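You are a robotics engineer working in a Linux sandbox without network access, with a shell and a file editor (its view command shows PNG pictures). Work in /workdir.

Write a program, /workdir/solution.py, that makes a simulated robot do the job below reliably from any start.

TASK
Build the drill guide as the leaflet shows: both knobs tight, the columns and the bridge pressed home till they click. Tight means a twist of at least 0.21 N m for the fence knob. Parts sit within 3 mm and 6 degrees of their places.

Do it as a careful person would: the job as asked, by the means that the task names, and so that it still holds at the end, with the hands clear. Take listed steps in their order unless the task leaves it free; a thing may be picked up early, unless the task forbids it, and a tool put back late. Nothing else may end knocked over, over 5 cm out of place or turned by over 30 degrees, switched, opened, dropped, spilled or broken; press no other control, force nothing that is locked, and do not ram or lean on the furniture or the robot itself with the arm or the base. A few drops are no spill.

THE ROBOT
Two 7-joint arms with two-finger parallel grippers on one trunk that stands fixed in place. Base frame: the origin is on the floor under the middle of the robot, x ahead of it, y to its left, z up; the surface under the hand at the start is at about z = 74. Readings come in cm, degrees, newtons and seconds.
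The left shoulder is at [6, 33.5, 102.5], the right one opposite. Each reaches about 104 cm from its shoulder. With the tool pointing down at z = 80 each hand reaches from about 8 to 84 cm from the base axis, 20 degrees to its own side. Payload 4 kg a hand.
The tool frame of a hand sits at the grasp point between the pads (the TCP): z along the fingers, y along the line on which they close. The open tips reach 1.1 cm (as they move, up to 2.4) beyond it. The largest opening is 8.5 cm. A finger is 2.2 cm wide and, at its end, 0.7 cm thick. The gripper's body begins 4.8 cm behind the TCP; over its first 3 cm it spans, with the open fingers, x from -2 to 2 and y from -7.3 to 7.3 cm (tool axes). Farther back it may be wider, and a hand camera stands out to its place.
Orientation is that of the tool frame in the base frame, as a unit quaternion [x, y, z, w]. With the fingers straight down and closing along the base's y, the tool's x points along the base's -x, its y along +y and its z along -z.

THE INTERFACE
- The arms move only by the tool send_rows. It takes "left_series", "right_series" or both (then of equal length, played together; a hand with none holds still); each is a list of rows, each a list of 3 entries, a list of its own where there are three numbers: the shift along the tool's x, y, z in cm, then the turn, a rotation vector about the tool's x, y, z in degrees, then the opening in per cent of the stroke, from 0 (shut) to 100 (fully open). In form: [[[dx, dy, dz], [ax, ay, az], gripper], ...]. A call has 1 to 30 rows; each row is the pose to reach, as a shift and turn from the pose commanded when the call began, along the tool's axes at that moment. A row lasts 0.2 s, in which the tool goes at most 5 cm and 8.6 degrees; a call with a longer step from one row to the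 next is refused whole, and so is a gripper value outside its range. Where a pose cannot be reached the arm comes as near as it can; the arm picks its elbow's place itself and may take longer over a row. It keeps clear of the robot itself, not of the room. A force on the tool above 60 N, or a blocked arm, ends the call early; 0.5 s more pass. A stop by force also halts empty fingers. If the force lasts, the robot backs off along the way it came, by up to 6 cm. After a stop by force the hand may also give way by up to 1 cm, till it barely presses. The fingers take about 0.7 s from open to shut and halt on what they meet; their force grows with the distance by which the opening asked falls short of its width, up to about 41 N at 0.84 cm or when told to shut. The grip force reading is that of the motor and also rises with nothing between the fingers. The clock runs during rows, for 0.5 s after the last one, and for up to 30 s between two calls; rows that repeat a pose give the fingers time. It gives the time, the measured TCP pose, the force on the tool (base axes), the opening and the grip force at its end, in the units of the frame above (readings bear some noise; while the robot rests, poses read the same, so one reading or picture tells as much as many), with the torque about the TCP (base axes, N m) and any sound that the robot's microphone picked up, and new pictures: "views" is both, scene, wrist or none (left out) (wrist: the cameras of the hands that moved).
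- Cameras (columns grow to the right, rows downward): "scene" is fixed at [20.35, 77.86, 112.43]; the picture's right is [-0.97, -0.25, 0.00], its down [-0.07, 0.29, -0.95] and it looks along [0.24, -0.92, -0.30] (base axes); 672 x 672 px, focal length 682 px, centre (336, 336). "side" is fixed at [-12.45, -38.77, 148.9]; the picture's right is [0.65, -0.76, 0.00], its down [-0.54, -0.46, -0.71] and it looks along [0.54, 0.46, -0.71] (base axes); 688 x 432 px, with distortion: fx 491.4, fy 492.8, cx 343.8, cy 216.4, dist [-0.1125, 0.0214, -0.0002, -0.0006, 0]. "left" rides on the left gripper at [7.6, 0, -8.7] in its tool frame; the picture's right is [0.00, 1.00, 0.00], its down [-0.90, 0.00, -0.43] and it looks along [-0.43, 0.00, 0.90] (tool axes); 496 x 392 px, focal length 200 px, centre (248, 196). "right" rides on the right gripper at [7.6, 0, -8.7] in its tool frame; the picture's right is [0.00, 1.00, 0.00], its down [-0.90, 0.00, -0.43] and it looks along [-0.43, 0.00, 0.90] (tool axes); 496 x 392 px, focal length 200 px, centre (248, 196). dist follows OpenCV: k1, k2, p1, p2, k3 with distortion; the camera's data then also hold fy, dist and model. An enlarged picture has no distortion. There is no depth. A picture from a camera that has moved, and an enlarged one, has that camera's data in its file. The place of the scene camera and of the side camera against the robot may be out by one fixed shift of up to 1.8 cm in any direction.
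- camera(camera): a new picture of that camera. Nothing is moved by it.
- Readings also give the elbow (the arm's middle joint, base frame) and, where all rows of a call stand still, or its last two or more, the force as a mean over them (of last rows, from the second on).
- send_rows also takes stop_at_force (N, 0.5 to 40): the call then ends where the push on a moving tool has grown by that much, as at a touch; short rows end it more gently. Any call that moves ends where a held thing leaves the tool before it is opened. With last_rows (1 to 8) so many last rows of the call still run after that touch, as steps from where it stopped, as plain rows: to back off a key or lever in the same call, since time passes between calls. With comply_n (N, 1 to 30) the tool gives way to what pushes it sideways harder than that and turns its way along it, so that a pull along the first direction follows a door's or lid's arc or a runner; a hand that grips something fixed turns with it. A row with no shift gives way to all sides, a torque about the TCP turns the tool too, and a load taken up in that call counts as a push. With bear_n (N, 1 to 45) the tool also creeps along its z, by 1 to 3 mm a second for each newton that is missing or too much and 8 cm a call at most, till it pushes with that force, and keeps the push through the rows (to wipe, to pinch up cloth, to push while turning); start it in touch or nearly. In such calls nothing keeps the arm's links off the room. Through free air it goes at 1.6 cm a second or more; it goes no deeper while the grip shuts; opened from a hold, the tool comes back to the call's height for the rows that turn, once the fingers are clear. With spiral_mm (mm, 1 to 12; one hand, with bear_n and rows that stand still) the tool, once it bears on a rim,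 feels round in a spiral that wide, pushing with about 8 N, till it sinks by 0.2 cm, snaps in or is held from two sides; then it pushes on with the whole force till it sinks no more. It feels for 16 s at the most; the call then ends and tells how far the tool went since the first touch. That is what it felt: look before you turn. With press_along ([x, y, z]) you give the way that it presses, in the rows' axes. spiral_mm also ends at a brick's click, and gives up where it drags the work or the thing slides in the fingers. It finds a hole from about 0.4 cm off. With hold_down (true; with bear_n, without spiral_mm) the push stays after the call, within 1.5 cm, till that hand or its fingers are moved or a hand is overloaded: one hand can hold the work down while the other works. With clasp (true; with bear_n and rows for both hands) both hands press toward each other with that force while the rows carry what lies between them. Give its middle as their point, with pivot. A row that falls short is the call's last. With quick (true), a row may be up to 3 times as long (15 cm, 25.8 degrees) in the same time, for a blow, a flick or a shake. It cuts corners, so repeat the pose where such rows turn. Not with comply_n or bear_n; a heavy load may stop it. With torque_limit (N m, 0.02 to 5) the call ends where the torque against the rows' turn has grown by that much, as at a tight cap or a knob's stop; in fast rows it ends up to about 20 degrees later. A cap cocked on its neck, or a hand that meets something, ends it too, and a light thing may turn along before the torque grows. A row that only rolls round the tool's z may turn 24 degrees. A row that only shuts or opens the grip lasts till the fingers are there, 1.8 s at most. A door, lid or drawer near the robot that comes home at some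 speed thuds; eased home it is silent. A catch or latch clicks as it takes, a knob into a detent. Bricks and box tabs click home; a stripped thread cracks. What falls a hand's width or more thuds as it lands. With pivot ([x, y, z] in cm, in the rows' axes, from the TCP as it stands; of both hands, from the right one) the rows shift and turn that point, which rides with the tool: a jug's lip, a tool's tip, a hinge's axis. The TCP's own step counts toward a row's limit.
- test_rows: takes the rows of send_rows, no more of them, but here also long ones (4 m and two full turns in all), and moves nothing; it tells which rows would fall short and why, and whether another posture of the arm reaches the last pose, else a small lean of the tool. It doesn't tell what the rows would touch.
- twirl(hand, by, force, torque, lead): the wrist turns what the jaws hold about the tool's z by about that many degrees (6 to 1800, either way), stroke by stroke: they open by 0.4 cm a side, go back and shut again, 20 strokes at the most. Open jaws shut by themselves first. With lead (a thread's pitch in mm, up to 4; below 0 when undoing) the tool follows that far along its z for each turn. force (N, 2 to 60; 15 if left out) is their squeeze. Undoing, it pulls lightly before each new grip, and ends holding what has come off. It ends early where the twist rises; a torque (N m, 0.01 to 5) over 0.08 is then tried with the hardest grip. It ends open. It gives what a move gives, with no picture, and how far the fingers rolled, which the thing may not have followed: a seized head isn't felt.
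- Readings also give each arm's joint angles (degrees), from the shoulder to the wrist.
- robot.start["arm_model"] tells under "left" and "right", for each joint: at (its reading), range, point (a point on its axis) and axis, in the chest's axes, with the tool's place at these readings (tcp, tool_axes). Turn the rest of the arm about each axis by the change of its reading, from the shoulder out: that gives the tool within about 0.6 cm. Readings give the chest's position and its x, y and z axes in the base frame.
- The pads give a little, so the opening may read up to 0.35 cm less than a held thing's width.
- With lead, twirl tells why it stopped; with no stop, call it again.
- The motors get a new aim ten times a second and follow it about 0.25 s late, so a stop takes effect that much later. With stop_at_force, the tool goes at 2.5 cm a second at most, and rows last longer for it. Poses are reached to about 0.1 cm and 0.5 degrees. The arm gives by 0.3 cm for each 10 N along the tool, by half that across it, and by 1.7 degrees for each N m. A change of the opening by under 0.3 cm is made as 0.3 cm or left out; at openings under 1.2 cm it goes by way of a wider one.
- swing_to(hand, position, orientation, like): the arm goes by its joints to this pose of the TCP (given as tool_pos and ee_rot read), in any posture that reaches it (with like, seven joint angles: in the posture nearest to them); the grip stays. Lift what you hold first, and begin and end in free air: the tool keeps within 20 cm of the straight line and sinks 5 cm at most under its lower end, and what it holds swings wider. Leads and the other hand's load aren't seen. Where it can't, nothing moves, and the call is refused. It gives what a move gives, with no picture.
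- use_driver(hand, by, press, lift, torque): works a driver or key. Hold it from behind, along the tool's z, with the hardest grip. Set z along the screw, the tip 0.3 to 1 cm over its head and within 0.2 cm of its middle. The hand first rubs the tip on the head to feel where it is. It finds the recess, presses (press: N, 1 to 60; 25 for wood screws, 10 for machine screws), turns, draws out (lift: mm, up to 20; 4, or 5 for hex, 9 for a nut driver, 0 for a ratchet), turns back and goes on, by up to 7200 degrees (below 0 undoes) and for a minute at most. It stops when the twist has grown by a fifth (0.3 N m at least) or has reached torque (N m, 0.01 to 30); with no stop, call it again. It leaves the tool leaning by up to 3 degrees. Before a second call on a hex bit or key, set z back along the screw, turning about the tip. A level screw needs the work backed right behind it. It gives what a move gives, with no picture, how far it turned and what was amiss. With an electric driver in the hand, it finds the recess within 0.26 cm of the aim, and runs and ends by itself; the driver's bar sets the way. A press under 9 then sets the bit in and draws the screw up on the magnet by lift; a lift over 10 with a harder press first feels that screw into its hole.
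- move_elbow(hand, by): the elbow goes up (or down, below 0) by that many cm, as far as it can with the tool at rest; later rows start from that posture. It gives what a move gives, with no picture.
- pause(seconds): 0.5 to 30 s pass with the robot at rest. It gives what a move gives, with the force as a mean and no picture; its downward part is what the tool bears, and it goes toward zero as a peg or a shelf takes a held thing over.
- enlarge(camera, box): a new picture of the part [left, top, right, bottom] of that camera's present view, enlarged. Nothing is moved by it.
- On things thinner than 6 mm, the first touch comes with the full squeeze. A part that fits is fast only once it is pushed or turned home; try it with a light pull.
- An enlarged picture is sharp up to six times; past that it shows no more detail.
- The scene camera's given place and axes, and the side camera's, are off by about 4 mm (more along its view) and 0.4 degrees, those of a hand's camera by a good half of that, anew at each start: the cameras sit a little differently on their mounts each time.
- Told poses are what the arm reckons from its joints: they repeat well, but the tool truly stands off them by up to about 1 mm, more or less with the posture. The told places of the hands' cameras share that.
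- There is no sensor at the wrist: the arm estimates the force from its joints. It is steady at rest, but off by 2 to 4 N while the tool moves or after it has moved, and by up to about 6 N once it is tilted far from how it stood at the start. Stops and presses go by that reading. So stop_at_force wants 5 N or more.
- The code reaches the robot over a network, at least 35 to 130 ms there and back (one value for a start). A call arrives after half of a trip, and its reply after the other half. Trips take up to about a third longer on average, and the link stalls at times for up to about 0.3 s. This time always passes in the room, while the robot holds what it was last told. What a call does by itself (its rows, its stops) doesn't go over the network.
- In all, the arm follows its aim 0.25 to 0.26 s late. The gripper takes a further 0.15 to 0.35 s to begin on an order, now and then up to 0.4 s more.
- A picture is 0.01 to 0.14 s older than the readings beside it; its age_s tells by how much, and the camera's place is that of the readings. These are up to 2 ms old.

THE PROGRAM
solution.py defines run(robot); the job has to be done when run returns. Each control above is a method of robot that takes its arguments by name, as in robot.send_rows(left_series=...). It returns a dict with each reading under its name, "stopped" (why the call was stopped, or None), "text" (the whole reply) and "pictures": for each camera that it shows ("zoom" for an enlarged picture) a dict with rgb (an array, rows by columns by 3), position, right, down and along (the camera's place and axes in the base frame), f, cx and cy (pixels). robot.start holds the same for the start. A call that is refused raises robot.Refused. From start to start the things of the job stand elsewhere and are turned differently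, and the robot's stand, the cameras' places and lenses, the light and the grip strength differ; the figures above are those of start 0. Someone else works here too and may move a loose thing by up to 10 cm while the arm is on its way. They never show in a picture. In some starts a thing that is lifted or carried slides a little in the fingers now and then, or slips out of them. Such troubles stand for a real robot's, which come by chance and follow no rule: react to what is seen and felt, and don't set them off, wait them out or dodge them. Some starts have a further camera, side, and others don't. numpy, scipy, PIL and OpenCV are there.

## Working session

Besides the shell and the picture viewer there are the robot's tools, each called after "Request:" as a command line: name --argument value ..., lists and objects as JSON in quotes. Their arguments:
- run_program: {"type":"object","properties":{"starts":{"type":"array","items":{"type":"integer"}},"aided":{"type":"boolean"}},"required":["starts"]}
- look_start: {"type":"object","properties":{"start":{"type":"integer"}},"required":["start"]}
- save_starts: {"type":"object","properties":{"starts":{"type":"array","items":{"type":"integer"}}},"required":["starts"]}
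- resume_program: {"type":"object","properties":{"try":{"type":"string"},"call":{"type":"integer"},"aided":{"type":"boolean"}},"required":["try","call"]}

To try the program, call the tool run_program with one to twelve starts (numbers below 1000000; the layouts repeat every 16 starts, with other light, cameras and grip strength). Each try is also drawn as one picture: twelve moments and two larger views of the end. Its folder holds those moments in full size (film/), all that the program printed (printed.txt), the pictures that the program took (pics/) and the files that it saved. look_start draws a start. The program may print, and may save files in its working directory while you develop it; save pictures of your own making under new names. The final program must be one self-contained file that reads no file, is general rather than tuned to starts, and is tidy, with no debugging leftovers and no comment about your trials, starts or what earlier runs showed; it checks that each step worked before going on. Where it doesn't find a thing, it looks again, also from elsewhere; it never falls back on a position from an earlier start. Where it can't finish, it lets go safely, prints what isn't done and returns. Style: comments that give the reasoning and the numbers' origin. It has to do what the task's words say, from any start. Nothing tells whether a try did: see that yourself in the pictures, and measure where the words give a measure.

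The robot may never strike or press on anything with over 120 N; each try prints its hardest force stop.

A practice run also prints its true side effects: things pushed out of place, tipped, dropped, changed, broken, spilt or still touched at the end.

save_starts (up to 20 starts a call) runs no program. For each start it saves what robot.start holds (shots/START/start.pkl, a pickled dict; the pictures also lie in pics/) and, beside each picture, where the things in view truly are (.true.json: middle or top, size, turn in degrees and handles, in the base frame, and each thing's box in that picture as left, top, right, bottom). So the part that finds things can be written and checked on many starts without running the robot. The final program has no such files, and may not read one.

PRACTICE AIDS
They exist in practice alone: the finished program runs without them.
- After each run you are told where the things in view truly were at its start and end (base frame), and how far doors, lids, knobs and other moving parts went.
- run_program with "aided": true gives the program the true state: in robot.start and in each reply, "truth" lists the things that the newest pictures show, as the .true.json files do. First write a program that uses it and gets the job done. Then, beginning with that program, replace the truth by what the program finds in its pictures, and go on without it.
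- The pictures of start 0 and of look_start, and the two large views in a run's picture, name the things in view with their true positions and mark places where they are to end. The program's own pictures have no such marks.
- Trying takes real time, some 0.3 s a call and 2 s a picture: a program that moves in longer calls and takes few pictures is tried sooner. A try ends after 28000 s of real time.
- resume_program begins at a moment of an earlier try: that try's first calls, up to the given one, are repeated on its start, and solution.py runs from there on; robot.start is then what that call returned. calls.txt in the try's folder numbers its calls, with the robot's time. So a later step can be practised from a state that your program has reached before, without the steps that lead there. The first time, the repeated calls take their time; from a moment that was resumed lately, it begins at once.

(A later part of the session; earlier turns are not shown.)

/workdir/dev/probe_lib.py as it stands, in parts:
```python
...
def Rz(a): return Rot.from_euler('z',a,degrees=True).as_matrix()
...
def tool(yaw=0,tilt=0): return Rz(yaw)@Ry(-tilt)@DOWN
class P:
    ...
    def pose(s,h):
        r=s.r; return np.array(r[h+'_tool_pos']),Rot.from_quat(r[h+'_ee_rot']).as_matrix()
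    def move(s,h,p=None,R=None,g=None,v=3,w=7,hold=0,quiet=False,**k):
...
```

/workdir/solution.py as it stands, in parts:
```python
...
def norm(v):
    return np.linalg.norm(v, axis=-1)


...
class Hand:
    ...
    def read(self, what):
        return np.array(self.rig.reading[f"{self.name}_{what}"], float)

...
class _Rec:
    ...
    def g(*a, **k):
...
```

View /tmp/a.png

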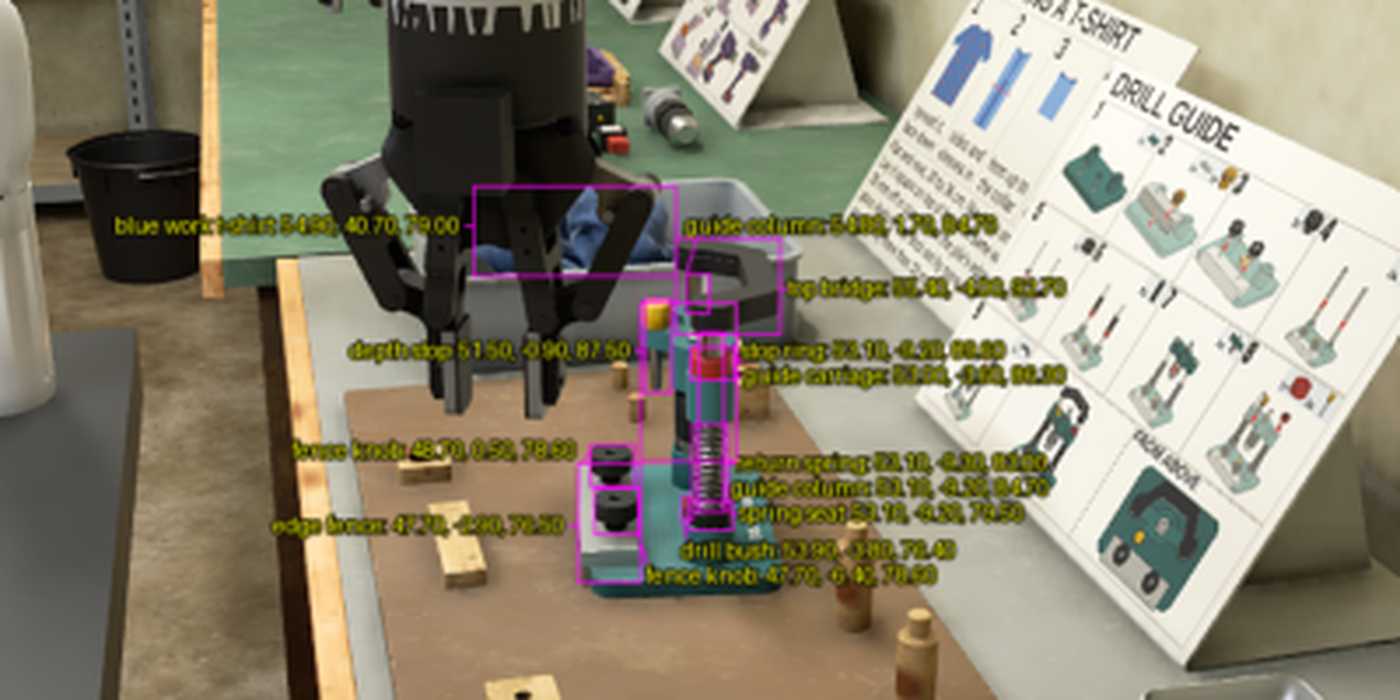

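```bash
cd /workdir/dev; cat probe_lib.py | head -70; sed -n 145,153p ../runs/018_start29/calls.txt | cut -c1-200; cat c_fit.py
```

```text
import numpy as np, pickle
from scipy.spatial.transform import Rotation as Rot
DOWN=np.array([[-1,0,0],[0,1,0],[0,0,-1.]])
def Rz(a): return Rot.from_euler('z',a,degrees=True).as_matrix()
def Ry(a): return Rot.from_euler('y',a,degrees=True).as_matrix()
def tool(yaw=0,tilt=0): return Rz(yaw)@Ry(-tilt)@DOWN
class P:
    def __init__(s,robot):
        s.robot=robot; s.r=robot.start; s.g={'left':100,'right':100}; s.log=[]
        s.cmd={h:s.pose(h) for h in('left','right')}
        s.truth={}; s.note(robot.start)
    def note(s,r):
        for t in r.get('truth') or []:
            s.truth.setdefault(t['name'],[])
            L=s.truth[t['name']]
            L[:]=[u for u in L if np.linalg.norm(np.array(u['centre'])-t['centre'])>1.0]+[t]
    def pose(s,h):
        r=s.r; return np.array(r[h+'_tool_pos']),Rot.from_quat(r[h+'_ee_rot']).as_matrix()
    def move(s,h,p=None,R=None,g=None,v=3,w=7,hold=0,quiet=False,**k):
        p0,R0=s.cmd[h]
        p=p0 if p is None else np.array(p,float); R=R0 if R is None else R
        if g is not None: s.g[h]=g
        d=R0.T@(p-p0); a=np.degrees(Rot.from_matrix(R0.T@R).as_rotvec())
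        n=min(30-hold,int(max(np.linalg.norm(d)/v,np.linalg.norm(a)/w))+1)
        rows=[[list(d*i/n),list(a*i/n),s.g[h]] for i in range(1,n+1)]
        rows+=[rows[-1]]*hold
        s.r=s.robot.send_rows(**{h+'_series':rows},**k); s.note(s.r)
        q,Q=s.pose(h)
        s.cmd[h]=(p,R)
        if s.r['stopped'] or 'bear_n' in k or 'out of reach' in s.r['text']: s.cmd[h]=(q,Q)
        if not quiet: s.say(h,'err %s %s'%(np.round(q-p,2),np.round(np.degrees(Rot.from_matrix(Q@R.T).as_rotvec()),1)))
        return s.r
    def swing(s,h,p,R,**k):
        try:
            s.r=s.robot.swing_to(hand=h,position=[float(v) for v in p],orientation=[float(v) for v in Rot.from_matrix(R).as_quat()],**k)
            s.cmd[h]=(np.array(p,float),R); q,Q=s.pose(h)
            s.say(h,'swing err %s %s'%(np.round(q-p,2),np.round(np.degrees(Rot.from_matrix(Q@R.T).as_rotvec()),1))); print('   ',s.r[h+'_joint angles']); return True
        except s.robot.Refused as e: print('REFUSED',e); return False
    def shot(s,h,tag=''):
        r=s.robot.camera(camera=h); s.note(r)
        s.log.append(dict(tag=tag,hand=h,pic=r['pictures'][h],poses={k:s.pose(k) for k in('left','right')},truth=r.get('truth'),w={k:s.r[k+'_gripper_width'] for k in('left','right')}))
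    def say(s,h,x=''):
        r=s.r
        extra=[l for l in r['text'].split('\n') if not l.startswith(('left_','right_','clock','chest')) and 'joints allow' not in l]
        print('%.1f'%r['clock'],h[0],[int(a) for a in r[h+'_joint angles']],r[h+'_tool_pos'],'F',r[h+'_force'],'M',r[h+'_moment'],'w',r[h+'_gripper_width'],r[h+'_grip_force'],x,*extra)
    def proj(s,c,X):
        d=np.array(X)-c['position']; z=d@c['along']
        return c['cx']+c['f']*(d@c['right'])/z, c['cy']+c['f']*(d@c['down'])/z, z
    def cam(s,h):
        p,R=s.pose(h)
        return dict(position=p+R@[7.6,0,-8.7],right=R@[0,1,0],down=R@[-.902,0,-.4314],along=R@[-.4314,0,.902],f=200.2,cx=248,cy=196)
    def zoom(s,h,X,size,tag=''):
        u,v,z=s.proj(s.cam(h),X); w=max(41.5,200*size/2/z); hh=w*392/496
        u=min(max(u,w),496-w); v=min(max(v,hh),392-hh)
        r=s.robot.enlarge(camera=h,box=[int(u-w),int(v-hh),int(u+w),int(v+hh)]); s.note(r)
        s.log.append(dict(tag=tag,hand=h,pic=r['pictures']['zoom'],poses={k:s.pose(k) for k in('left','right')},truth=r.get('truth'),w={k:s.r[k+'_gripper_width'] for k in('left','right')}))
        return r
    def look(s,h,X,dist,yaw,tilt,size=None,tag=''):
        R=tool(yaw,tilt); c=np.array(X)-R[:,2]*dist
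        s.move(h,c+R@[-7.6,0,8.7],R,hold=1)
        if size: s.zoom(h,X,size,tag)
    def save(s,name='log.pkl'): pickle.dump(s.log,open(name,'wb'))
145 288.8 s send_rows
146 294.8 s send_rows
147 296.4 s send_rows
148 298.4 s send_rows
149 303.3 s send_rows
150 304.7 s send_rows
151 305.7 s send_rows
152 307.3 s send_rows
153 308.4 s send_rows


# ---------------------------------------------------------------------------
# Pictures, and fitting a shape's edges to them
# ---------------------------------------------------------------------------

BOARD_RGB = np.array([140, 118, 91], np.float32)  # the board's brown under middling light


class Lens:
    """What is learnt about a camera: the correction to its told pose, and its colour gains."""

    def __init__(self):
        self.mount, self.gains = np.eye(4), np.ones(3, np.float32)


class View:
    """A picture with its camera. `screens` are the (shape, pose) of the own fingers and their load."""

    def __init__(self, picture, lens, screens=()):
        self.rgb, self.lens, self.screens = np.asarray(picture["rgb"]), lens, list(screens)
        u, _, vt = np.linalg.svd(np.stack([picture["right"], picture["down"], picture["along"]], 1))
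        self.told = pose(picture["position"], u @ vt)
        self.f, self.middle = picture["f"], np.array([picture["cx"], picture["cy"]]) - 0.5
        self.colours = {}
        self.logs = np.log(cv2.GaussianBlur(self.rgb.astype(np.float32), (0, 0), 0.7) / BOARD_RGB + 0.05)
        # The root evens out contrast between black and bright parts.
        self.tone = cv2.GaussianBlur(np.sqrt(self.rgb.astype(np.float32) + 8), (0, 0), 0.9)

    @property
    def frame(self):
        return self.told @ self.lens.mount

    @property
    def eye(self):
        return self.frame[:3, 3]

    def hues(self):
        """Brightness, redness and blueness: logarithms against the board's brown, so light and camera drop out."""
        red, green, blue = np.moveaxis(self.logs + np.log(self.lens.gains), -1, 0)
        return green, red - green, blue - green

    def project(self, points):
        frame = self.frame
        q = (points - frame[:3, 3]) @ frame[:3, :3]
        return self.middle + self.f * q[..., :2] / np.maximum(q[..., 2:], 0.5)

    def inside(self, pixels, margin=3):
        return ((pixels > margin) & (pixels < np.array(self.rgb.shape[1::-1]) - 1 - margin)).all(-1)

    def scale(self, point):
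        """Pixels per cm at a point."""
        return self.f / max((point - self.eye) @ self.frame[:3, 2], 0.5)

    def covered(self, bodies):
        """A mask of the pixels that the bodies take up."""
        mask = np.zeros(self.rgb.shape[:2], np.uint8)
        for shape, T in bodies:
            for corners in shape.corners():
                cv2.fillConvexPoly(mask, cv2.convexHull(np.rint(self.project(apply(T, corners))).astype(np.int32)), 1)
        return mask

    def in_front(self, points, others):
        """Those of the fingers and the other bodies that lie roughly in line with the points."""
        ways = unit(points - self.eye)
        way = unit(ways.mean(0))
        cone, bodies = np.arccos(min((ways @ way).min(), 1)), []
        for shape, T in self.screens + list(others):
            for piece in shape.pieces():
                ahead = apply(T, piece.centre) - self.eye
                if np.arccos(min(unit(ahead) @ way, 1)) < cone + np.arcsin(min((piece.reach + 0.6) / norm(ahead), 1)):
                    bodies.append((piece, T))
        return bodies

    def shows(self, points, others=()):
        """Which points are in the picture and hidden neither by the fingers nor by the other bodies."""
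        keep = self.inside(self.project(points))
        for shape, T in self.in_front(points[keep], others) if keep.any() else ():
            back = inv(T)
            keep[keep] = ~shape.hides(apply(back, points[keep]), apply(back, self.eye), 0.08, 0.25)
        return keep


def sample(image, pixels):
    """The image at pixels (..., n, 2), interpolated."""
    flat = pixels.reshape(-1, pixels.shape[-2], 2).astype(np.float32)
    parts = [cv2.remap(image, flat[i:i + 30000], None, cv2.INTER_LINEAR, borderMode=cv2.BORDER_REPLICATE)
             for i in range(0, len(flat), 30000)]
    return np.concatenate(parts).reshape(pixels.shape[:-1] + image.shape[2:])


class Edges:
    """The edges of a shape at pose T that a view should show, and the contrast found across each."""

    def __init__(self, shape, T, view, others=None, seat=np.eye(4)):
        points, ways, bored = shape.edges(apply(inv(T @ seat), view.eye))
        points, ways = apply(seat, points), ways @ seat[:3, :3].T
        world = apply(T, points)
        keep = view.inside(view.project(world)) if others is None else view.shows(world, others)
        self.view, self.points, self.ways, self.bored = view, points[keep], ways[keep], bored[keep]

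    def scan(self, T, reach):
        """Looks `reach` cm to either side of each edge."""
        view, world = self.view, apply(T, self.points)
        self.pixels = view.project(world)
        along = unit(view.project(world + 0.02 * self.ways @ T[:3, :3].T) - self.pixels)
        self.normals = np.stack([-along[:, 1], along[:, 0]], -1)
        self.span = max(reach * view.scale(world.mean(0)), 2.0)
        self.step = max(0.6, self.span / 14)
        count = int(self.span / self.step)
        offsets = np.arange(-count - 2, count + 3) * self.step
        line = self.pixels[:, None] + offsets[:, None] * self.normals[:, None]
        # Averaging along the edge quiets the grain and edges that cross it.
        tones = sum(sample(view.tone, line + k * along[:, None]) for k in (-2.0, 0.0, 2.0)) / 3
        slope = norm(tones[:, 2:] - tones[:, :-2]) / min(2 * self.step, 2.4)
        a, b, c = slope[:, :-2], slope[:, 1:-1], slope[:, 2:]
        self.peaks = offsets[2:-2] + self.step * np.clip(0.5 * (a - c) / np.minimum(a - 2 * b + c, -1e-6), -0.5, 0.5)
        self.strength = np.where((b >= a) & (b > c) & (b > 0.07), b / (b + 0.35), 0)

    def match(self, T, reach):
        """Takes for each edge the strongest contrast near it."""
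        self.scan(T, reach)
        rows, best = np.arange(len(self.points)), (self.strength * np.exp(-(self.peaks / self.span) ** 2)).argmax(1)
        self.found = self.pixels + self.peaks[rows, best, None] * self.normals
        self.weight = self.strength[rows, best]

    def pulls(self, T):
        """The edges' points, their cm per pixel, and the way in which each moves across itself in the picture."""
        world, frame = apply(T, self.points), self.view.frame
        q = (world - frame[:3, 3]) @ frame[:3, :3]
        pull = np.column_stack([self.normals, -(self.normals * q[:, :2]).sum(1) / q[:, 2]]) @ frame[:3, :3].T
        return world, q[:, 2] / self.view.f, pull

    def misses(self, T, pivot, reach):
        """How far (cm) each match is off, its weight, and its rate under a shift and a turn about the pivot."""
        world, grain, pull = self.pulls(T)
        miss = ((self.found - self.view.project(world)) * self.normals).sum(1) * grain
        close = np.maximum(0.035, 0.8 * grain)
        self.borne = self.weight * np.exp(-0.5 * (miss / close) ** 2)
        # Neighbouring points err together, so each counts as good to 1 mm only.
        weight = self.weight / (1 + (miss / np.maximum(0.4 * reach, close)) ** 2) ** 2 / 0.1 ** 2
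        return miss, weight, rates(world, pull, pivot)

    def votes(self, T, pivot, steps, reach, tolerance):
        """For each of many small steps of the pose, the contrast on which the edges then lie."""
        self.scan(T, reach)
        world, grain, pull = self.pulls(T)
        count = self.peaks.shape[1]
        apart = (np.arange(count) - np.arange(count)[:, None]) * self.step * grain.mean()
        spread = (self.strength[:, None] * np.exp(-0.5 * (apart / max(tolerance, grain.mean())) ** 2)).max(-1)
        at = np.rint(rates(world, pull, pivot) @ steps.T / (grain[:, None] * self.step)).astype(int) + count // 2
        return np.take_along_axis(np.pad(spread, ((0, 0), (1, 1))), np.clip(at + 1, 0, count + 1), 1).sum(0)


def rates(points, pulls, pivot):
    return np.hstack([pulls, np.radians(np.cross(points - pivot, pulls))])


def nudged(T, step, pivot):
    """T turned about the pivot by step[3:] and moved by step[:3]."""
    R = rot(step[3:])
    return pose(pivot + step[:3] + R @ (T[:3, 3] - pivot), R @ T[:3, :3])


class Guide:
    """The base with the parts that sit on it, to be fitted as one shape."""

    def __init__(self, built):
        self.members, self.skin = [(BASE, np.eye(4))] + built, BASE.shape.skin


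def edges_in(shape, T, views, others=None):
    if isinstance(shape, Guide):
        bodies = [(kind.shape, T @ seat) for kind, seat in shape.members]
        edges = [Edges(kind.shape, T, view, list(others or ()) + bodies[:k] + bodies[k + 1:], seat) for view in views
                 for k, (kind, seat) in enumerate(shape.members) if kind is not SPRING]  # a coil has no clean edge
    else:
        edges = [Edges(shape, T, view, others) for view in views]
    return [e for e in edges if len(e.points) > 5]


def support(edges):
    """The share of the edges that the pictures bear out. Bores tell which way a part lies, so they count more."""
    borne, bored = (np.concatenate([getattr(e, name) for e in edges]) for name in ("borne", "bored"))
    return float(np.average(borne, weights=np.where(bored, max(1, min(5, 0.4 / max(bored.mean(), 0.01))), 1)))


SCATTER = np.vstack([np.zeros(6), np.random.default_rng(0).uniform(-1, 1, (600, 6))])


def settle(shape, T, views, slack, others=None, axes=np.eye(3)):
    """The pose within the slack whose edges find most contrast, and how much. It keeps a fit off wrong edges."""
    points = shape.skin()[0]
    edges = edges_in(shape, T, views, others)
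    if not edges:
        return T, 0.0
    for share in (1.0, 0.45):
        steps = (SCATTER * np.array(slack) * share) @ np.kron(np.eye(2), axes.T)
        pivot = apply(T, points.mean(0))
        reach = share * (max(slack[:3]) + np.radians(max(slack[3:])) * norm(np.ptp(points, axis=0)) / 2) + 0.1
        votes = sum(e.votes(T, pivot, steps, reach, reach / 7) for e in edges) / sum(len(e.points) for e in edges)
        best = (votes * (1 - 0.03 * norm(SCATTER))).argmax()
        T = nudged(T, steps[best], pivot)
    return T, votes[best]


def fit_pose(shape, T, views, slack, others=(), axes=np.eye(3), reaches=(0.25, 0.15, 0.1, 0.07), prior=None):
    """Moves T till the shape's edges lie on those in the views.

    slack: how far T (or the prior) may be out, in cm along and degrees about the three `axes`.
    Gives the pose and its support.
    """
    centre = shape.skin()[0].mean(0)
    prior = T if prior is None else prior
    basis = np.kron(np.eye(2), axes)
    stiffness = basis @ np.diag(1 / np.maximum(slack, 1e-3) ** 2) @ basis.T
    for round_, reach in enumerate(reaches):
        if round_ % 2 == 0:
            edges = edges_in(shape, T, views, others)
        if not edges:
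            return prior, 0.0
        for e in edges:
            e.match(T, reach)
        for _ in range(3):
            pivot, H = apply(T, centre), stiffness.copy()
            g = stiffness @ np.append(apply(prior, centre) - pivot, rotvec(prior[:3, :3] @ T[:3, :3].T))
            for e in edges:
                miss, weight, J = e.misses(T, pivot, reach)
                H += J.T @ (J * weight[:, None])
                g += J.T @ (weight * miss)
            T = nudged(T, np.linalg.solve(H, g), pivot)
    return T, support(edges)


def calibrate(views, T, height_slack):
    """Finds the base's pose together with the cameras' true seats, from views of it from several sides."""
    height = T[2, 3]
    lenses = list(dict.fromkeys(view.lens for view in views))
    # The base lies level; a hand camera sits some 3 mm and 0.3 degrees off its told place.
    stiffness = 1 / np.array([9, 9, height_slack, 0.01, 0.01, 9] + [0.3] * 6 * len(lenses)) ** 2
    for reach in (0.7, 0.5, 0.35, 0.25, 0.15, 0.1, 0.07):
        edges = edges_in(BASE.shape, T, views, ())
        for e in edges:
            e.match(T, reach)
        for _ in range(3):
            off = [(T[2, 3] - height) * UP, rotvec(T[:3, :3]) * [1, 1, 0]]
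            off += [v for lens in lenses for v in (lens.mount[:3, 3], rotvec(lens.mount[:3, :3]))]
            H, g = np.diag(stiffness), -stiffness * np.concatenate(off)
            for e in edges:
                miss, weight, on_base = e.misses(T, T[:3, 3], reach)
                J, first = np.zeros((len(miss), len(g))), 6 + 6 * lenses.index(e.view.lens)
                world, _, pull = e.pulls(T)
                J[:, :6] = on_base
                J[:, first:first + 6] = -rates(world, pull, e.view.eye) @ np.kron(np.eye(2), e.view.frame[:3, :3])
                H += J.T @ (J * weight[:, None])
                g += J.T @ (weight * miss)
            step = np.linalg.solve(H, g).reshape(-1, 6)
            T = nudged(T, step[0], T[:3, 3])
            for lens, change in zip(lenses, step[1:]):
                lens.mount = lens.mount @ pose(change[:3], rot(change[3:]))
    return T, support(edges)
```

```bash
cd /workdir/dev; cat probe_lib.py > ../solution.py; cat >> ../solution.py <<'EOF'

def run(robot):
    p=P(robot); p.g['right']=3.64/8.5*100
    def kn(tag):
        r=p.r; T=r.get('truth') or []; q,R=p.pose('right')
        k=min([t for t in T if t['name']=='fence knob'],key=lambda t:np.linalg.norm(t['centre'][:2]-q[:2])); b=[t for t in T if t['name']=='guide base'][0]
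        ex=[l for l in r['text'].split('\n') if l.startswith(('heard','stopped'))]
        print(tag,'hand %.1f'%np.degrees(np.arctan2(R[1,0],R[0,0])),'Mz',r['right_moment'][2],'F',r['right_force'],'w',r['right_gripper_width'],'rel',k['yaw']-b['yaw'],'base',b['centre'][:2],b['yaw'],'LF',r['left_force'][2],*ex)
    R=Rot.from_euler('x',-25,degrees=True).as_matrix()@tool(90)
    tip=np.array([47.9,4.4,76.4]); at=tip-2.4*R[:,2]+[0,0,.3]
    p.move('left',[44,20,100],tool(90),g=0); p.move('left',at+[0,3,10],R); p.move('left',at+[0,0,1],hold=1)
    p.move('left',at-[0,0,1],v=.15,stop_at_force=6)
    p.move('left',hold=9,bear_n=20,hold_down=True,press_along=[float(v) for v in R.T@[0,0,-1]])
    q,R0=p.cmd['right']; q=np.array([48.1,-6.5,80.6])
    for k in range(3): p.move('right',q,R0@Rz(k%2*2),quiet=True); kn('idle')
    for stroke in range(3):
        p.move('right',q,R0,quiet=True,hold=1); kn('idle')
        p.move('right',g=0,quiet=True); kn('grip')
        for a in range(3,64,3):
            p.move('right',q,R0@Rz(a),quiet=True); kn(a)
        p.move('right',g=43,quiet=True); kn('open')
EOF
```

```text
(no output)
```

Request:
resume_program --try "018_start29" --call 149 --aided true

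```text
start 29: the program ran to its end; ended at 383 s after 80 calls; force stops 0; side effects: dg base is still touched; dg fence is still touched; picture: runs/019_start29/film.png
truly, at the start (base frame, cm): drill bush middle [54.5, 11.4, 76.3], turned -71.0 degrees; edge fence middle [37.6, -3.0, 76.5], turned -90.0 degrees; spring seat middle [57.4, 17.6, 75.7], turned 30.0 degrees; return spring middle [53.5, 22.0, 78.2], turned -90.0 degrees; spring seat middle [63.5, -1.6, 75.7], turned 154.0 degrees; return spring middle [49.5, 15.9, 78.2], turned 175.0 degrees; guide carriage middle [63.8, -15.0, 80.6], turned -99.0 degrees; depth stop middle [42.9, -22.1, 78.2], turned -12.0 degrees; stop ring middle [41.5, 23.0, 75.8], turned 92.0 degrees; fence knob middle [34.0, -21.8, 76.2], turned 91.0 degrees; guide column middle [61.5, 22.0, 83.5], turned 90.0 degrees; fence knob middle [34.7, -12.7, 76.2], turned -114.0 degrees; guide column middle [61.5, 15.5, 83.5], turned 90.0 degrees; top bridge middle [48.8, -23.0, 76.0], turned -90.0 degrees; guide base middle [52.5, -3.0, 77.1], turned -90.0 degrees; guide parts board middle [49.0, -3.0, 78.0], turned -90.0 degrees
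truly, at the end (base frame, cm): drill bush middle [53.8, -3.3, 76.4], turned -25.0 degrees; edge fence middle [47.6, -3.1, 76.5], turned -91.0 degrees; spring seat middle [57.5, 17.6, 75.7], turned 30.0 degrees; return spring middle [53.6, 22.0, 78.2], turned -90.0 degrees; spring seat middle [63.6, -1.6, 75.7], turned 154.0 degrees; return spring middle [49.6, 15.9, 78.2], turned 175.0 degrees; guide carriage middle [63.8, -15.0, 80.6], turned -99.0 degrees; depth stop middle [43.0, -22.1, 78.2], turned -12.0 degrees; stop ring middle [41.6, 23.0, 75.8], turned 92.0 degrees; fence knob middle [34.1, -21.8, 76.2], turned 90.0 degrees; guide column middle [61.6, 22.0, 83.5], turned 90.0 degrees; fence knob middle [48.0, -6.6, 78.6], turned -163.0 degrees; guide column middle [61.6, 15.5, 83.5], turned 90.0 degrees; top bridge middle [48.8, -23.0, 76.0], turned -90.0 degrees; guide parts board middle [49.1, -3.0, 78.0], turned -90.0 degrees; guide base middle [52.3, -3.2, 77.1], turned -91.0 degrees
.0 base [52.4, -3.1] -90.0 LF 18.8
60 hand 125.4 Mz 0.15 F [-0.5, -2.1, 0.0] w 2.81 rel -41.0 base [52.4, -3.1] -90.0 LF 19.3
63 hand 122.6 Mz 0.32 F [-2.1, -1.4, -0.6] w 2.76 rel -41.0 base [52.4, -3.1] -90.0 LF 19.1
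open hand 121.8 Mz 0.13 F [-0.5, 0.0, 0.4] w 3.67 rel -41.0 base [52.4, -3.1] -90.0 LF 19.0
idle hand -174.7 Mz 0.21 F [-0.4, 0.5, -0.5] w 3.67 rel -41.0 base [52.4, -3.1] -90.0 LF 19.0
grip hand -174.8 Mz 0.22 F [-1.6, -1.8, 0.4] w 2.83 rel -41.0 base [52.4, -3.1] -90.0 LF 18.9
3 hand -177.3 Mz 0.46 F [-1.3, -3.5, 1.6] w 2.83 rel -43.0 base [52.4, -3.2] -91.0 LF 18.9
6 hand -179.9 Mz 0.59 F [-1.0, -3.6, 2.1] w 2.83 rel -45.0 base [52.4, -3.2] -91.0 LF 18.9
9 hand 176.6 Mz 0.45 F [-1.0, -2.0, 1.2] w 2.83 rel -47.0 base [52.4, -3.2] -91.0 LF 18.8
12 hand 173.9 Mz 0.51 F [-1.1, -3.1, 2.3] w 2.88 rel -48.0 base [52.3, -3.2] -91.0 LF 18.9
15 hand 170.7 Mz 0.44 F [-0.9, -4.5, 1.1] w 2.88 rel -49.0 base [52.3, -3.2] -91.0 LF 18.8
18 hand 167.7 Mz 0.45 F [-2.1, -3.5, 0.9] w 2.88 rel -50.0 base [52.3, -3.2] -91.0 LF 18.9
21 hand 164.5 Mz 0.5 F [-2.5, -5.4, 1.0] w 2.88 rel -52.0 base [52.3, -3.2] -91.0 LF 19.7
24 hand 161.6 Mz 0.46 F [0.4, -5.1, 0.9] w 2.88 rel -52.0 base [52.3, -3.2] -91.0 LF 18.8
27 hand 158.6 Mz 0.47 F [-0.6, -4.3, 1.3] w 2.88 rel -53.0 base [52.3, -3.2] -91.0 LF 19.1
30 hand 155.9 Mz 0.38 F [-2.8, -4.2, 1.1] w 2.88 rel -53.0 base [52.3, -3.2] -91.0 LF 18.6
33 hand 152.3 Mz 0.35 F [-0.8, -4.9, 0.1] w 2.83 rel -53.0 base [52.3, -3.2] -91.0 LF 19.0
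36 hand 149.3 Mz 0.38 F [-3.1, -4.0, 1.3] w 2.83 rel -54.0 base [52.3, -3.2] -91.0 LF 19.1
39 hand 146.6 Mz 0.23 F [-3.2, -3.6, 0.9] w 2.81 rel -54.0 base [52.3, -3.2] -91.0 LF 18.7
42 hand 143.9 Mz 0.32 F [-4.0, -4.8, 1.4] w 2.76 rel -54.0 base [52.3, -3.2] -91.0 LF 18.7
45 hand 141.0 Mz 0.57 F [-4.1, -4.1, 2.8] w 2.76 rel -56.0 base [52.3, -3.2] -91.0 LF 18.8
48 hand 138.2 Mz 0.53 F [-4.0, -5.3, 2.2] w 2.76 rel -58.0 base [52.3, -3.2] -91.0 LF 18.7
51 hand 135.1 Mz 0.72 F [-3.5, -4.9, 1.4] w 2.76 rel -61.0 base [52.3, -3.2] -91.0 LF 18.6
54 hand 131.8 Mz 0.45 F [-3.1, -4.2, 1.9] w 2.76 rel -64.0 base [52.3, -3.2] -91.0 LF 18.6
57 hand 129.1 Mz 0.4 F [-2.9, -4.5, 1.0] w 2.76 rel -66.0 base [52.3, -3.2] -91.0 LF 20.8
60 hand 126.0 Mz 0.57 F [-3.8, -4.0, 0.7] w 2.76 rel -69.0 base [52.3, -3.2] -91.0 LF 20.7
63 hand 123.2 Mz 0.52 F [-3.7, -5.4, 0.5] w 2.76 rel -72.0 base [52.3, -3.2] -91.0 LF 20.7
open hand 122.9 Mz -0.02 F [-1.3, -0.6, -1.4] w 3.67 rel -72.0 base [52.3, -3.2] -91.0 LF 20.7
```

```bash
cd /workdir/runs; cut -c1-120 019_start29/printed.txt | head -58
```

```text
305.7 l [-8, 19, -36, 96, 12, 68, 59] [44.02, 19.99, 100.0] F [-1.6, -1.0, -1.6] M [0.17, -0.27, -0.03] w 0.0 28.0 err [
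307.6 l [-12, 37, -42, 103, 1, 37, 67] [47.91, 8.38, 88.97] F [0.3, -0.8, -1.3] M [-0.06, -0.02, 0.1] w 0.0 28.2 err [ 0
309.3 l [-4, 47, -36, 105, 5, 24, 65] [47.9, 5.44, 79.91] F [-0.8, -1.5, -1.8] M [-0.04, -0.34, 0.18] w 0.0 28.3 err [0.
311.6 l [-4, 48, -35, 105, 5, 23, 65] [47.93, 5.38, 79.19] F [1.0, -2.0, -2.1] M [0.31, 0.09, 0.07] w 0.0 25.0 err [ 0.0
314.2 l [-4, 48, -35, 106, 5, 22, 65] [47.96, 5.41, 78.95] F [-3.5, -0.6, 19.3] M [0.6, 0.0, 0.22] w 0.0 24.6 err [ 0.03
idle hand -174.8 Mz 0.27 F [-0.3, 0.7, -0.3] w 3.64 rel 39.0 base [52.4, -3.1] -90.0 LF 19.1
idle hand -176.7 Mz 0.11 F [-1.6, 0.4, -0.7] w 3.64 rel 39.0 base [52.4, -3.1] -90.0 LF 19.2
idle hand -175.0 Mz 0.19 F [-1.8, -1.4, -0.4] w 3.64 rel 39.0 base [52.4, -3.1] -90.0 LF 19.2
idle hand -175.0 Mz 0.19 F [-1.6, -1.2, -0.7] w 3.64 rel 39.0 base [52.4, -3.1] -90.0 LF 19.3
grip hand -175.0 Mz 0.05 F [-1.4, -4.0, 0.0] w 2.88 rel 39.0 base [52.4, -3.1] -90.0 LF 19.1
3 hand -177.5 Mz 0.1 F [-2.0, -4.2, 2.0] w 2.88 rel 37.0 base [52.4, -3.1] -90.0 LF 19.2
6 hand 179.5 Mz 0.2 F [-2.2, -3.1, 0.7] w 2.88 rel 34.0 base [52.4, -3.1] -90.0 LF 19.1
9 hand 176.4 Mz 0.15 F [-1.8, -2.4, 0.9] w 2.88 rel 31.0 base [52.4, -3.1] -90.0 LF 19.1
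12 hand 173.5 Mz 0.32 F [-2.1, -3.5, 1.0] w 2.88 rel 28.0 base [52.4, -3.1] -90.0 LF 19.0
15 hand 170.4 Mz 0.27 F [-1.6, -3.1, 2.5] w 2.88 rel 24.0 base [52.4, -3.1] -90.0 LF 19.2
18 hand 167.6 Mz 0.27 F [-1.3, -3.7, 1.8] w 2.88 rel 22.0 base [52.4, -3.1] -90.0 LF 19.2
21 hand 164.6 Mz 0.18 F [-0.9, -3.7, 2.4] w 2.88 rel 19.0 base [52.4, -3.1] -90.0 LF 19.1
24 hand 161.6 Mz 0.28 F [-0.7, -3.5, 2.8] w 2.88 rel 16.0 base [52.4, -3.1] -90.0 LF 18.9
27 hand 158.6 Mz 0.3 F [-2.0, -3.1, 2.2] w 2.88 rel 13.0 base [52.4, -3.1] -90.0 LF 19.5
30 hand 155.8 Mz 0.28 F [-1.1, -3.9, 2.4] w 2.88 rel 10.0 base [52.4, -3.1] -90.0 LF 19.0
33 hand 153.0 Mz 0.26 F [-2.0, -4.3, 1.4] w 2.88 rel 8.0 base [52.4, -3.1] -90.0 LF 19.4
36 hand 150.0 Mz 0.38 F [-1.8, -4.0, 1.7] w 2.88 rel 5.0 base [52.4, -3.1] -90.0 LF 19.1
39 hand 146.8 Mz 0.37 F [-0.1, -4.7, 1.3] w 2.88 rel 5.0 base [52.4, -3.1] -90.0 LF 19.2
42 hand 143.5 Mz 0.51 F [-1.7, -3.1, -0.1] w 2.88 rel 5.0 base [52.4, -3.1] -90.0 LF 19.1
45 hand 140.5 Mz 0.35 F [-2.4, -2.8, -0.8] w 2.88 rel 5.0 base [52.4, -3.1] -90.0 LF 19.3
48 hand 137.5 Mz 0.39 F [-2.0, -1.6, -1.0] w 2.83 rel 4.0 base [52.4, -3.1] -90.0 LF 19.4
51 hand 134.4 Mz 0.1 F [-1.0, -0.8, -1.0] w 2.81 rel 4.0 base [52.4, -3.1] -90.0 LF 19.0
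54 hand 131.8 Mz 0.42 F [-1.2, -1.3, 0.4] w 2.76 rel 4.0 base [52.4, -3.1] -90.0 LF 19.1
57 hand 128.7 Mz 0.53 F [-0.5, 0.6, -0.2] w 2.76 rel 2.0 base [52.4, -3.1] -90.0 LF 19.3
60 hand 126.0 Mz 0.57 F [0.1, 1.2, 0.7] w 2.76 rel 0.0 base [52.4, -3.1] -90.0 LF 19.3
63 hand 123.1 Mz 0.55 F [-3.1, -2.8, 0.2] w 2.76 rel -3.0 base [52.4, -3.1] -90.0 LF 19.2
open hand 122.2 Mz 0.06 F [-1.1, -0.9, -1.0] w 3.67 rel -3.0 base [52.4, -3.1] -90.0 LF 18.9
idle hand -175.0 Mz 0.23 F [-0.8, -0.1, -0.1] w 3.67 rel -3.0 base [52.4, -3.1] -90.0 LF 18.9
grip hand -175.0 Mz 0.25 F [-1.4, -2.3, 1.2] w 2.88 rel -3.0 base [52.4, -3.1] -90.0 LF 19.1
3 hand -177.3 Mz 0.35 F [-1.0, -4.7, 2.7] w 2.88 rel -5.0 base [52.4, -3.1] -90.0 LF 19.1
6 hand 179.8 Mz 0.3 F [-1.1, -3.8, 1.9] w 2.88 rel -8.0 base [52.4, -3.1] -90.0 LF 19.0
9 hand 177.1 Mz 0.53 F [-1.6, -4.6, 0.9] w 2.88 rel -9.0 base [52.4, -3.1] -90.0 LF 19.3
12 hand 173.8 Mz 0.34 F [0.4, -3.5, 1.5] w 2.88 rel -12.0 base [52.4, -3.1] -90.0 LF 19.2
15 hand 170.8 Mz 0.26 F [-0.7, -3.0, 0.8] w 2.88 rel -15.0 base [52.4, -3.1] -90.0 LF 19.5
18 hand 167.7 Mz 0.35 F [-1.8, -4.1, 2.1] w 2.88 rel -18.0 base [52.4, -3.1] -90.0 LF 19.2
21 hand 164.9 Mz 0.3 F [-1.5, -4.4, 3.2] w 2.88 rel -21.0 base [52.4, -3.1] -90.0 LF 19.1
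24 hand 161.7 Mz 0.36 F [-0.3, -2.5, 1.5] w 2.88 rel -24.0 base [52.4, -3.1] -90.0 LF 19.0
27 hand 158.9 Mz 0.33 F [-1.5, -3.3, 3.5] w 2.88 rel -27.0 base [52.4, -3.1] -90.0 LF 19.4
30 hand 155.8 Mz 0.44 F [-2.4, -3.9, 3.1] w 2.88 rel -30.0 base [52.4, -3.1] -90.0 LF 18.9
33 hand 152.8 Mz 0.37 F [-1.7, -3.7, 3.1] w 2.88 rel -33.0 base [52.4, -3.1] -90.0 LF 19.2
36 hand 150.0 Mz 0.46 F [-1.5, -4.0, 1.8] w 2.88 rel -35.0 base [52.4, -3.1] -90.0 LF 19.3
39 hand 146.9 Mz 0.36 F [-1.1, -4.6, 0.5] w 2.88 rel -37.0 base [52.4, -3.1] -90.0 LF 19.1
42 hand 143.7 Mz 0.4 F [-1.9, -4.1, 1.3] w 2.88 rel -37.0 base [52.4, -3.1] -90.0 LF 18.6
45 hand 140.8 Mz 0.52 F [-2.0, -3.0, 0.6] w 2.88 rel -38.0 base [52.4, -3.1] -90.0 LF 18.9
48 hand 137.5 Mz 0.3 F [0.1, -2.3, 0.3] w 2.88 rel -39.0 base [52.4, -3.1] -90.0 LF 19.0
51 hand 134.7 Mz 0.32 F [-0.6, -3.5, 0.0] w 2.88 rel -40.0 base [52.4, -3.1] -90.0 LF 18.9
54 hand 131.8 Mz 0.26 F [-2.0, -3.9, 1.6] w 2.88 rel -40.0 base [52.4, -3.1] -90.0 LF 18.7
57 hand 128.8 Mz 0.2 F [-1.9, -4.5, 0.1] w 2.83 rel -41.0 base [52.4, -3.1] -90.0 LF 18.8
60 hand 125.4 Mz 0.15 F [-0.5, -2.1, 0.0] w 2.81 rel -41.0 base [52.4, -3.1] -90.0 LF 19.3
63 hand 122.6 Mz 0.32 F [-2.1, -1.4, -0.6] w 2.76 rel -41.0 base [52.4, -3.1] -90.0 LF 19.1
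open hand 121.8 Mz 0.13 F [-0.5, 0.0, 0.4] w 3.67 rel -41.0 base [52.4, -3.1] -90.0 LF 19.0
idle hand -174.7 Mz 0.21 F [-0.4, 0.5, -0.5] w 3.67 rel -41.0 base [52.4, -3.1] -90.0 LF 19.0
grip hand -174.8 Mz 0.22 F [-1.6, -1.8, 0.4] w 2.83 rel -41.0 base [52.4, -3.1] -90.0 LF 18.9
```

```bash
cd /workdir/dev; python - <<'EOF'
s=open('../solution.py').read()
s=s.replace("""    for stroke in range(3):
        p.move('right',q,R0,quiet=True,hold=1); kn('idle')
        p.move('right',g=0,quiet=True); kn('grip')
        for a in range(3,64,3):""","""    for stroke in range(4):
        p.move('right',q,R0,quiet=True,hold=1); kn('idle')
        p.move('right',g=0,quiet=True); kn('grip')
        for a in range(8,130,8):""").replace("quiet=True); kn(a)","quiet=True,w=8.3); kn(a)").replace("bear_n=20","bear_n=28")
open('../solution.py','w').write(s)
EOF
```

```text
(no output)
```

Request:
resume_program --try "018_start29" --call 149 --aided true

```text
start 29: the program ran to its end; ended at 396 s after 84 calls; force stops 0; side effects: dg base is still touched; dg knob1 is still touched; picture: runs/020_start29/film.png
truly, at the start (base frame, cm): drill bush middle [54.5, 11.4, 76.3], turned -71.0 degrees; edge fence middle [37.6, -3.0, 76.5], turned -90.0 degrees; spring seat middle [57.4, 17.6, 75.7], turned 30.0 degrees; return spring middle [53.5, 22.0, 78.2], turned -90.0 degrees; spring seat middle [63.5, -1.6, 75.7], turned 154.0 degrees; return spring middle [49.5, 15.9, 78.2], turned 175.0 degrees; guide carriage middle [63.8, -15.0, 80.6], turned -99.0 degrees; depth stop middle [42.9, -22.1, 78.2], turned -12.0 degrees; stop ring middle [41.5, 23.0, 75.8], turned 92.0 degrees; fence knob middle [34.0, -21.8, 76.2], turned 91.0 degrees; guide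 column middle [61.5, 22.0, 83.5], turned 90.0 degrees; fence knob middle [34.7, -12.7, 76.2], turned -114.0 degrees; guide column middle [61.5, 15.5, 83.5], turned 90.0 degrees; top bridge middle [48.8, -23.0, 76.0], turned -90.0 degrees; guide base middle [52.5, -3.0, 77.1], turned -90.0 degrees; guide parts board middle [49.0, -3.0, 78.0], turned -90.0 degrees
truly, at the end (base frame, cm): drill bush middle [49.9, -5.8, 76.4], turned -65.0 degrees; edge fence middle [45.4, -1.4, 76.5], turned -135.0 degrees; spring seat middle [57.4, 17.6, 75.7], turned 30.0 degrees; return spring middle [53.5, 22.0, 78.2], turned -90.0 degrees; spring seat middle [63.5, -1.6, 75.7], turned 154.0 degrees; return spring middle [49.5, 15.9, 78.2], turned 175.0 degrees; guide carriage middle [63.8, -15.0, 80.6], turned -99.0 degrees; depth stop middle [42.9, -22.1, 78.2], turned -12.0 degrees; stop ring middle [41.5, 23.0, 75.8], turned 92.0 degrees; fence knob middle [34.0, -21.8, 76.2], turned 91.0 degrees; guide column middle [61.5, 22.0, 83.5], turned 90.0 degrees; fence knob middle [43.3, -4.2, 78.6], turned 142.0 degrees; guide column middle [61.5, 15.5, 83.5], turned 90.0 degrees; top bridge middle [48.8, -23.0, 76.0], turned -90.0 degrees; guide base middle [48.9, -4.7, 77.1], turned -135.0 degrees; guide parts board middle [49.0, -3.0, 78.0], turned -90.0 degrees
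-3.7] -100.0 LF 31.5
80 hand 106.4 Mz 0.71 F [-10.4, -21.7, 3.8] w 2.71 rel 276.0 base [52.2, -3.6] -100.0 LF 29.2
88 hand 98.0 Mz 0.7 F [-8.8, -18.4, 2.8] w 2.33 rel 275.0 base [52.4, -2.9] -98.0 LF 29.6
96 hand 91.9 Mz 1.47 F [-14.1, -22.9, 4.8] w 2.21 rel 276.0 base [52.3, -2.9] -99.0 LF 27.2
104 hand 84.5 Mz 1.95 F [-23.0, -21.4, 3.7] w 0.0 rel 276.0 base [52.0, -2.7] -104.0 LF 26.9
112 hand 78.2 Mz 2.71 F [-27.1, -21.8, 4.7] w 0.0 rel 276.0 base [52.0, -2.7] -104.0 LF 27.0
120 hand 71.4 Mz 3.1 F [-33.7, -17.7, 3.5] w 0.0 rel 276.0 base [52.0, -2.7] -108.0 LF 26.0
128 hand 64.3 Mz 3.3 F [-37.8, -13.3, 1.8] w 0.0 rel 276.0 base [52.0, -2.8] -112.0 LF 27.5
open hand 63.9 Mz 3.31 F [-35.8, -15.3, 3.0] w 3.76 rel 276.0 base [51.2, -3.1] -120.0 LF 27.8
idle hand -174.7 Mz -0.01 F [-5.6, -0.2, 1.3] w 3.67 rel 277.0 base [50.8, -3.7] -107.0 LF 28.8
grip hand -174.7 Mz 0.09 F [-2.1, -0.3, 0.2] w 0.0 rel 277.0 base [50.2, -4.2] -108.0 LF 29.4
8 hand 177.1 Mz 0.03 F [-1.5, 0.3, -0.6] w 0.0 rel 277.0 base [50.2, -4.2] -108.0 LF 29.4
16 hand 169.1 Mz -0.02 F [-1.5, 0.0, -1.4] w 0.0 rel 277.0 base [50.2, -4.2] -108.0 LF 29.5
24 hand 160.9 Mz 0.21 F [-1.2, -0.5, 0.2] w 0.0 rel 277.0 base [50.2, -4.2] -108.0 LF 29.7
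32 hand 153.1 Mz 0.1 F [-1.9, 0.5, 0.5] w 0.0 rel 277.0 base [50.2, -4.2] -108.0 LF 29.7
40 hand 145.1 Mz 0.12 F [-0.7, 0.5, -0.5] w 0.0 rel 277.0 base [50.2, -4.2] -108.0 LF 29.6
48 hand 137.2 Mz 0.18 F [-1.8, -0.1, 0.5] w 0.0 rel 277.0 base [50.2, -4.2] -108.0 LF 29.5
56 hand 129.1 Mz 0.17 F [-0.5, 0.7, 0.0] w 0.0 rel 277.0 base [50.2, -4.2] -108.0 LF 29.3
64 hand 121.3 Mz 0.23 F [-1.2, 1.0, 0.5] w 0.0 rel 277.0 base [50.2, -4.2] -108.0 LF 29.1
72 hand 113.1 Mz 0.13 F [-1.2, 0.5, 0.1] w 0.0 rel 277.0 base [50.2, -4.2] -108.0 LF 29.4
80 hand 105.2 Mz 0.2 F [-2.2, -0.4, 0.2] w 0.0 rel 277.0 base [50.2, -4.2] -108.0 LF 29.0
88 hand 98.6 Mz 0.86 F [-10.2, -2.8, 0.7] w 0.0 rel 277.0 base [50.2, -4.2] -108.0 LF 27.2
96 hand 91.7 Mz 1.24 F [-13.4, -2.0, 0.7] w 0.0 rel 277.0 base [50.1, -4.3] -109.0 LF 25.3
104 hand 85.3 Mz 2.08 F [-19.2, -1.8, 0.4] w 0.0 rel 277.0 base [49.8, -4.3] -112.0 LF 25.9
112 hand 78.6 Mz 2.32 F [-25.9, 1.9, -0.6] w 0.0 rel 277.0 base [49.5, -4.3] -116.0 LF 24.3
120 hand 71.4 Mz 2.72 F [-28.4, 2.7, -2.0] w 0.0 rel 277.0 base [49.5, -4.4] -122.0 LF 27.1
128 hand 64.3 Mz 3.12 F [-32.2, 6.3, -3.4] w 0.0 rel 277.0 base [49.2, -4.6] -128.0 LF 24.9
open hand 63.9 Mz 3.03 F [-26.4, 3.4, -3.4] w 3.76 rel 277.0 base [48.9, -4.7] -135.0 LF 27.2
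```

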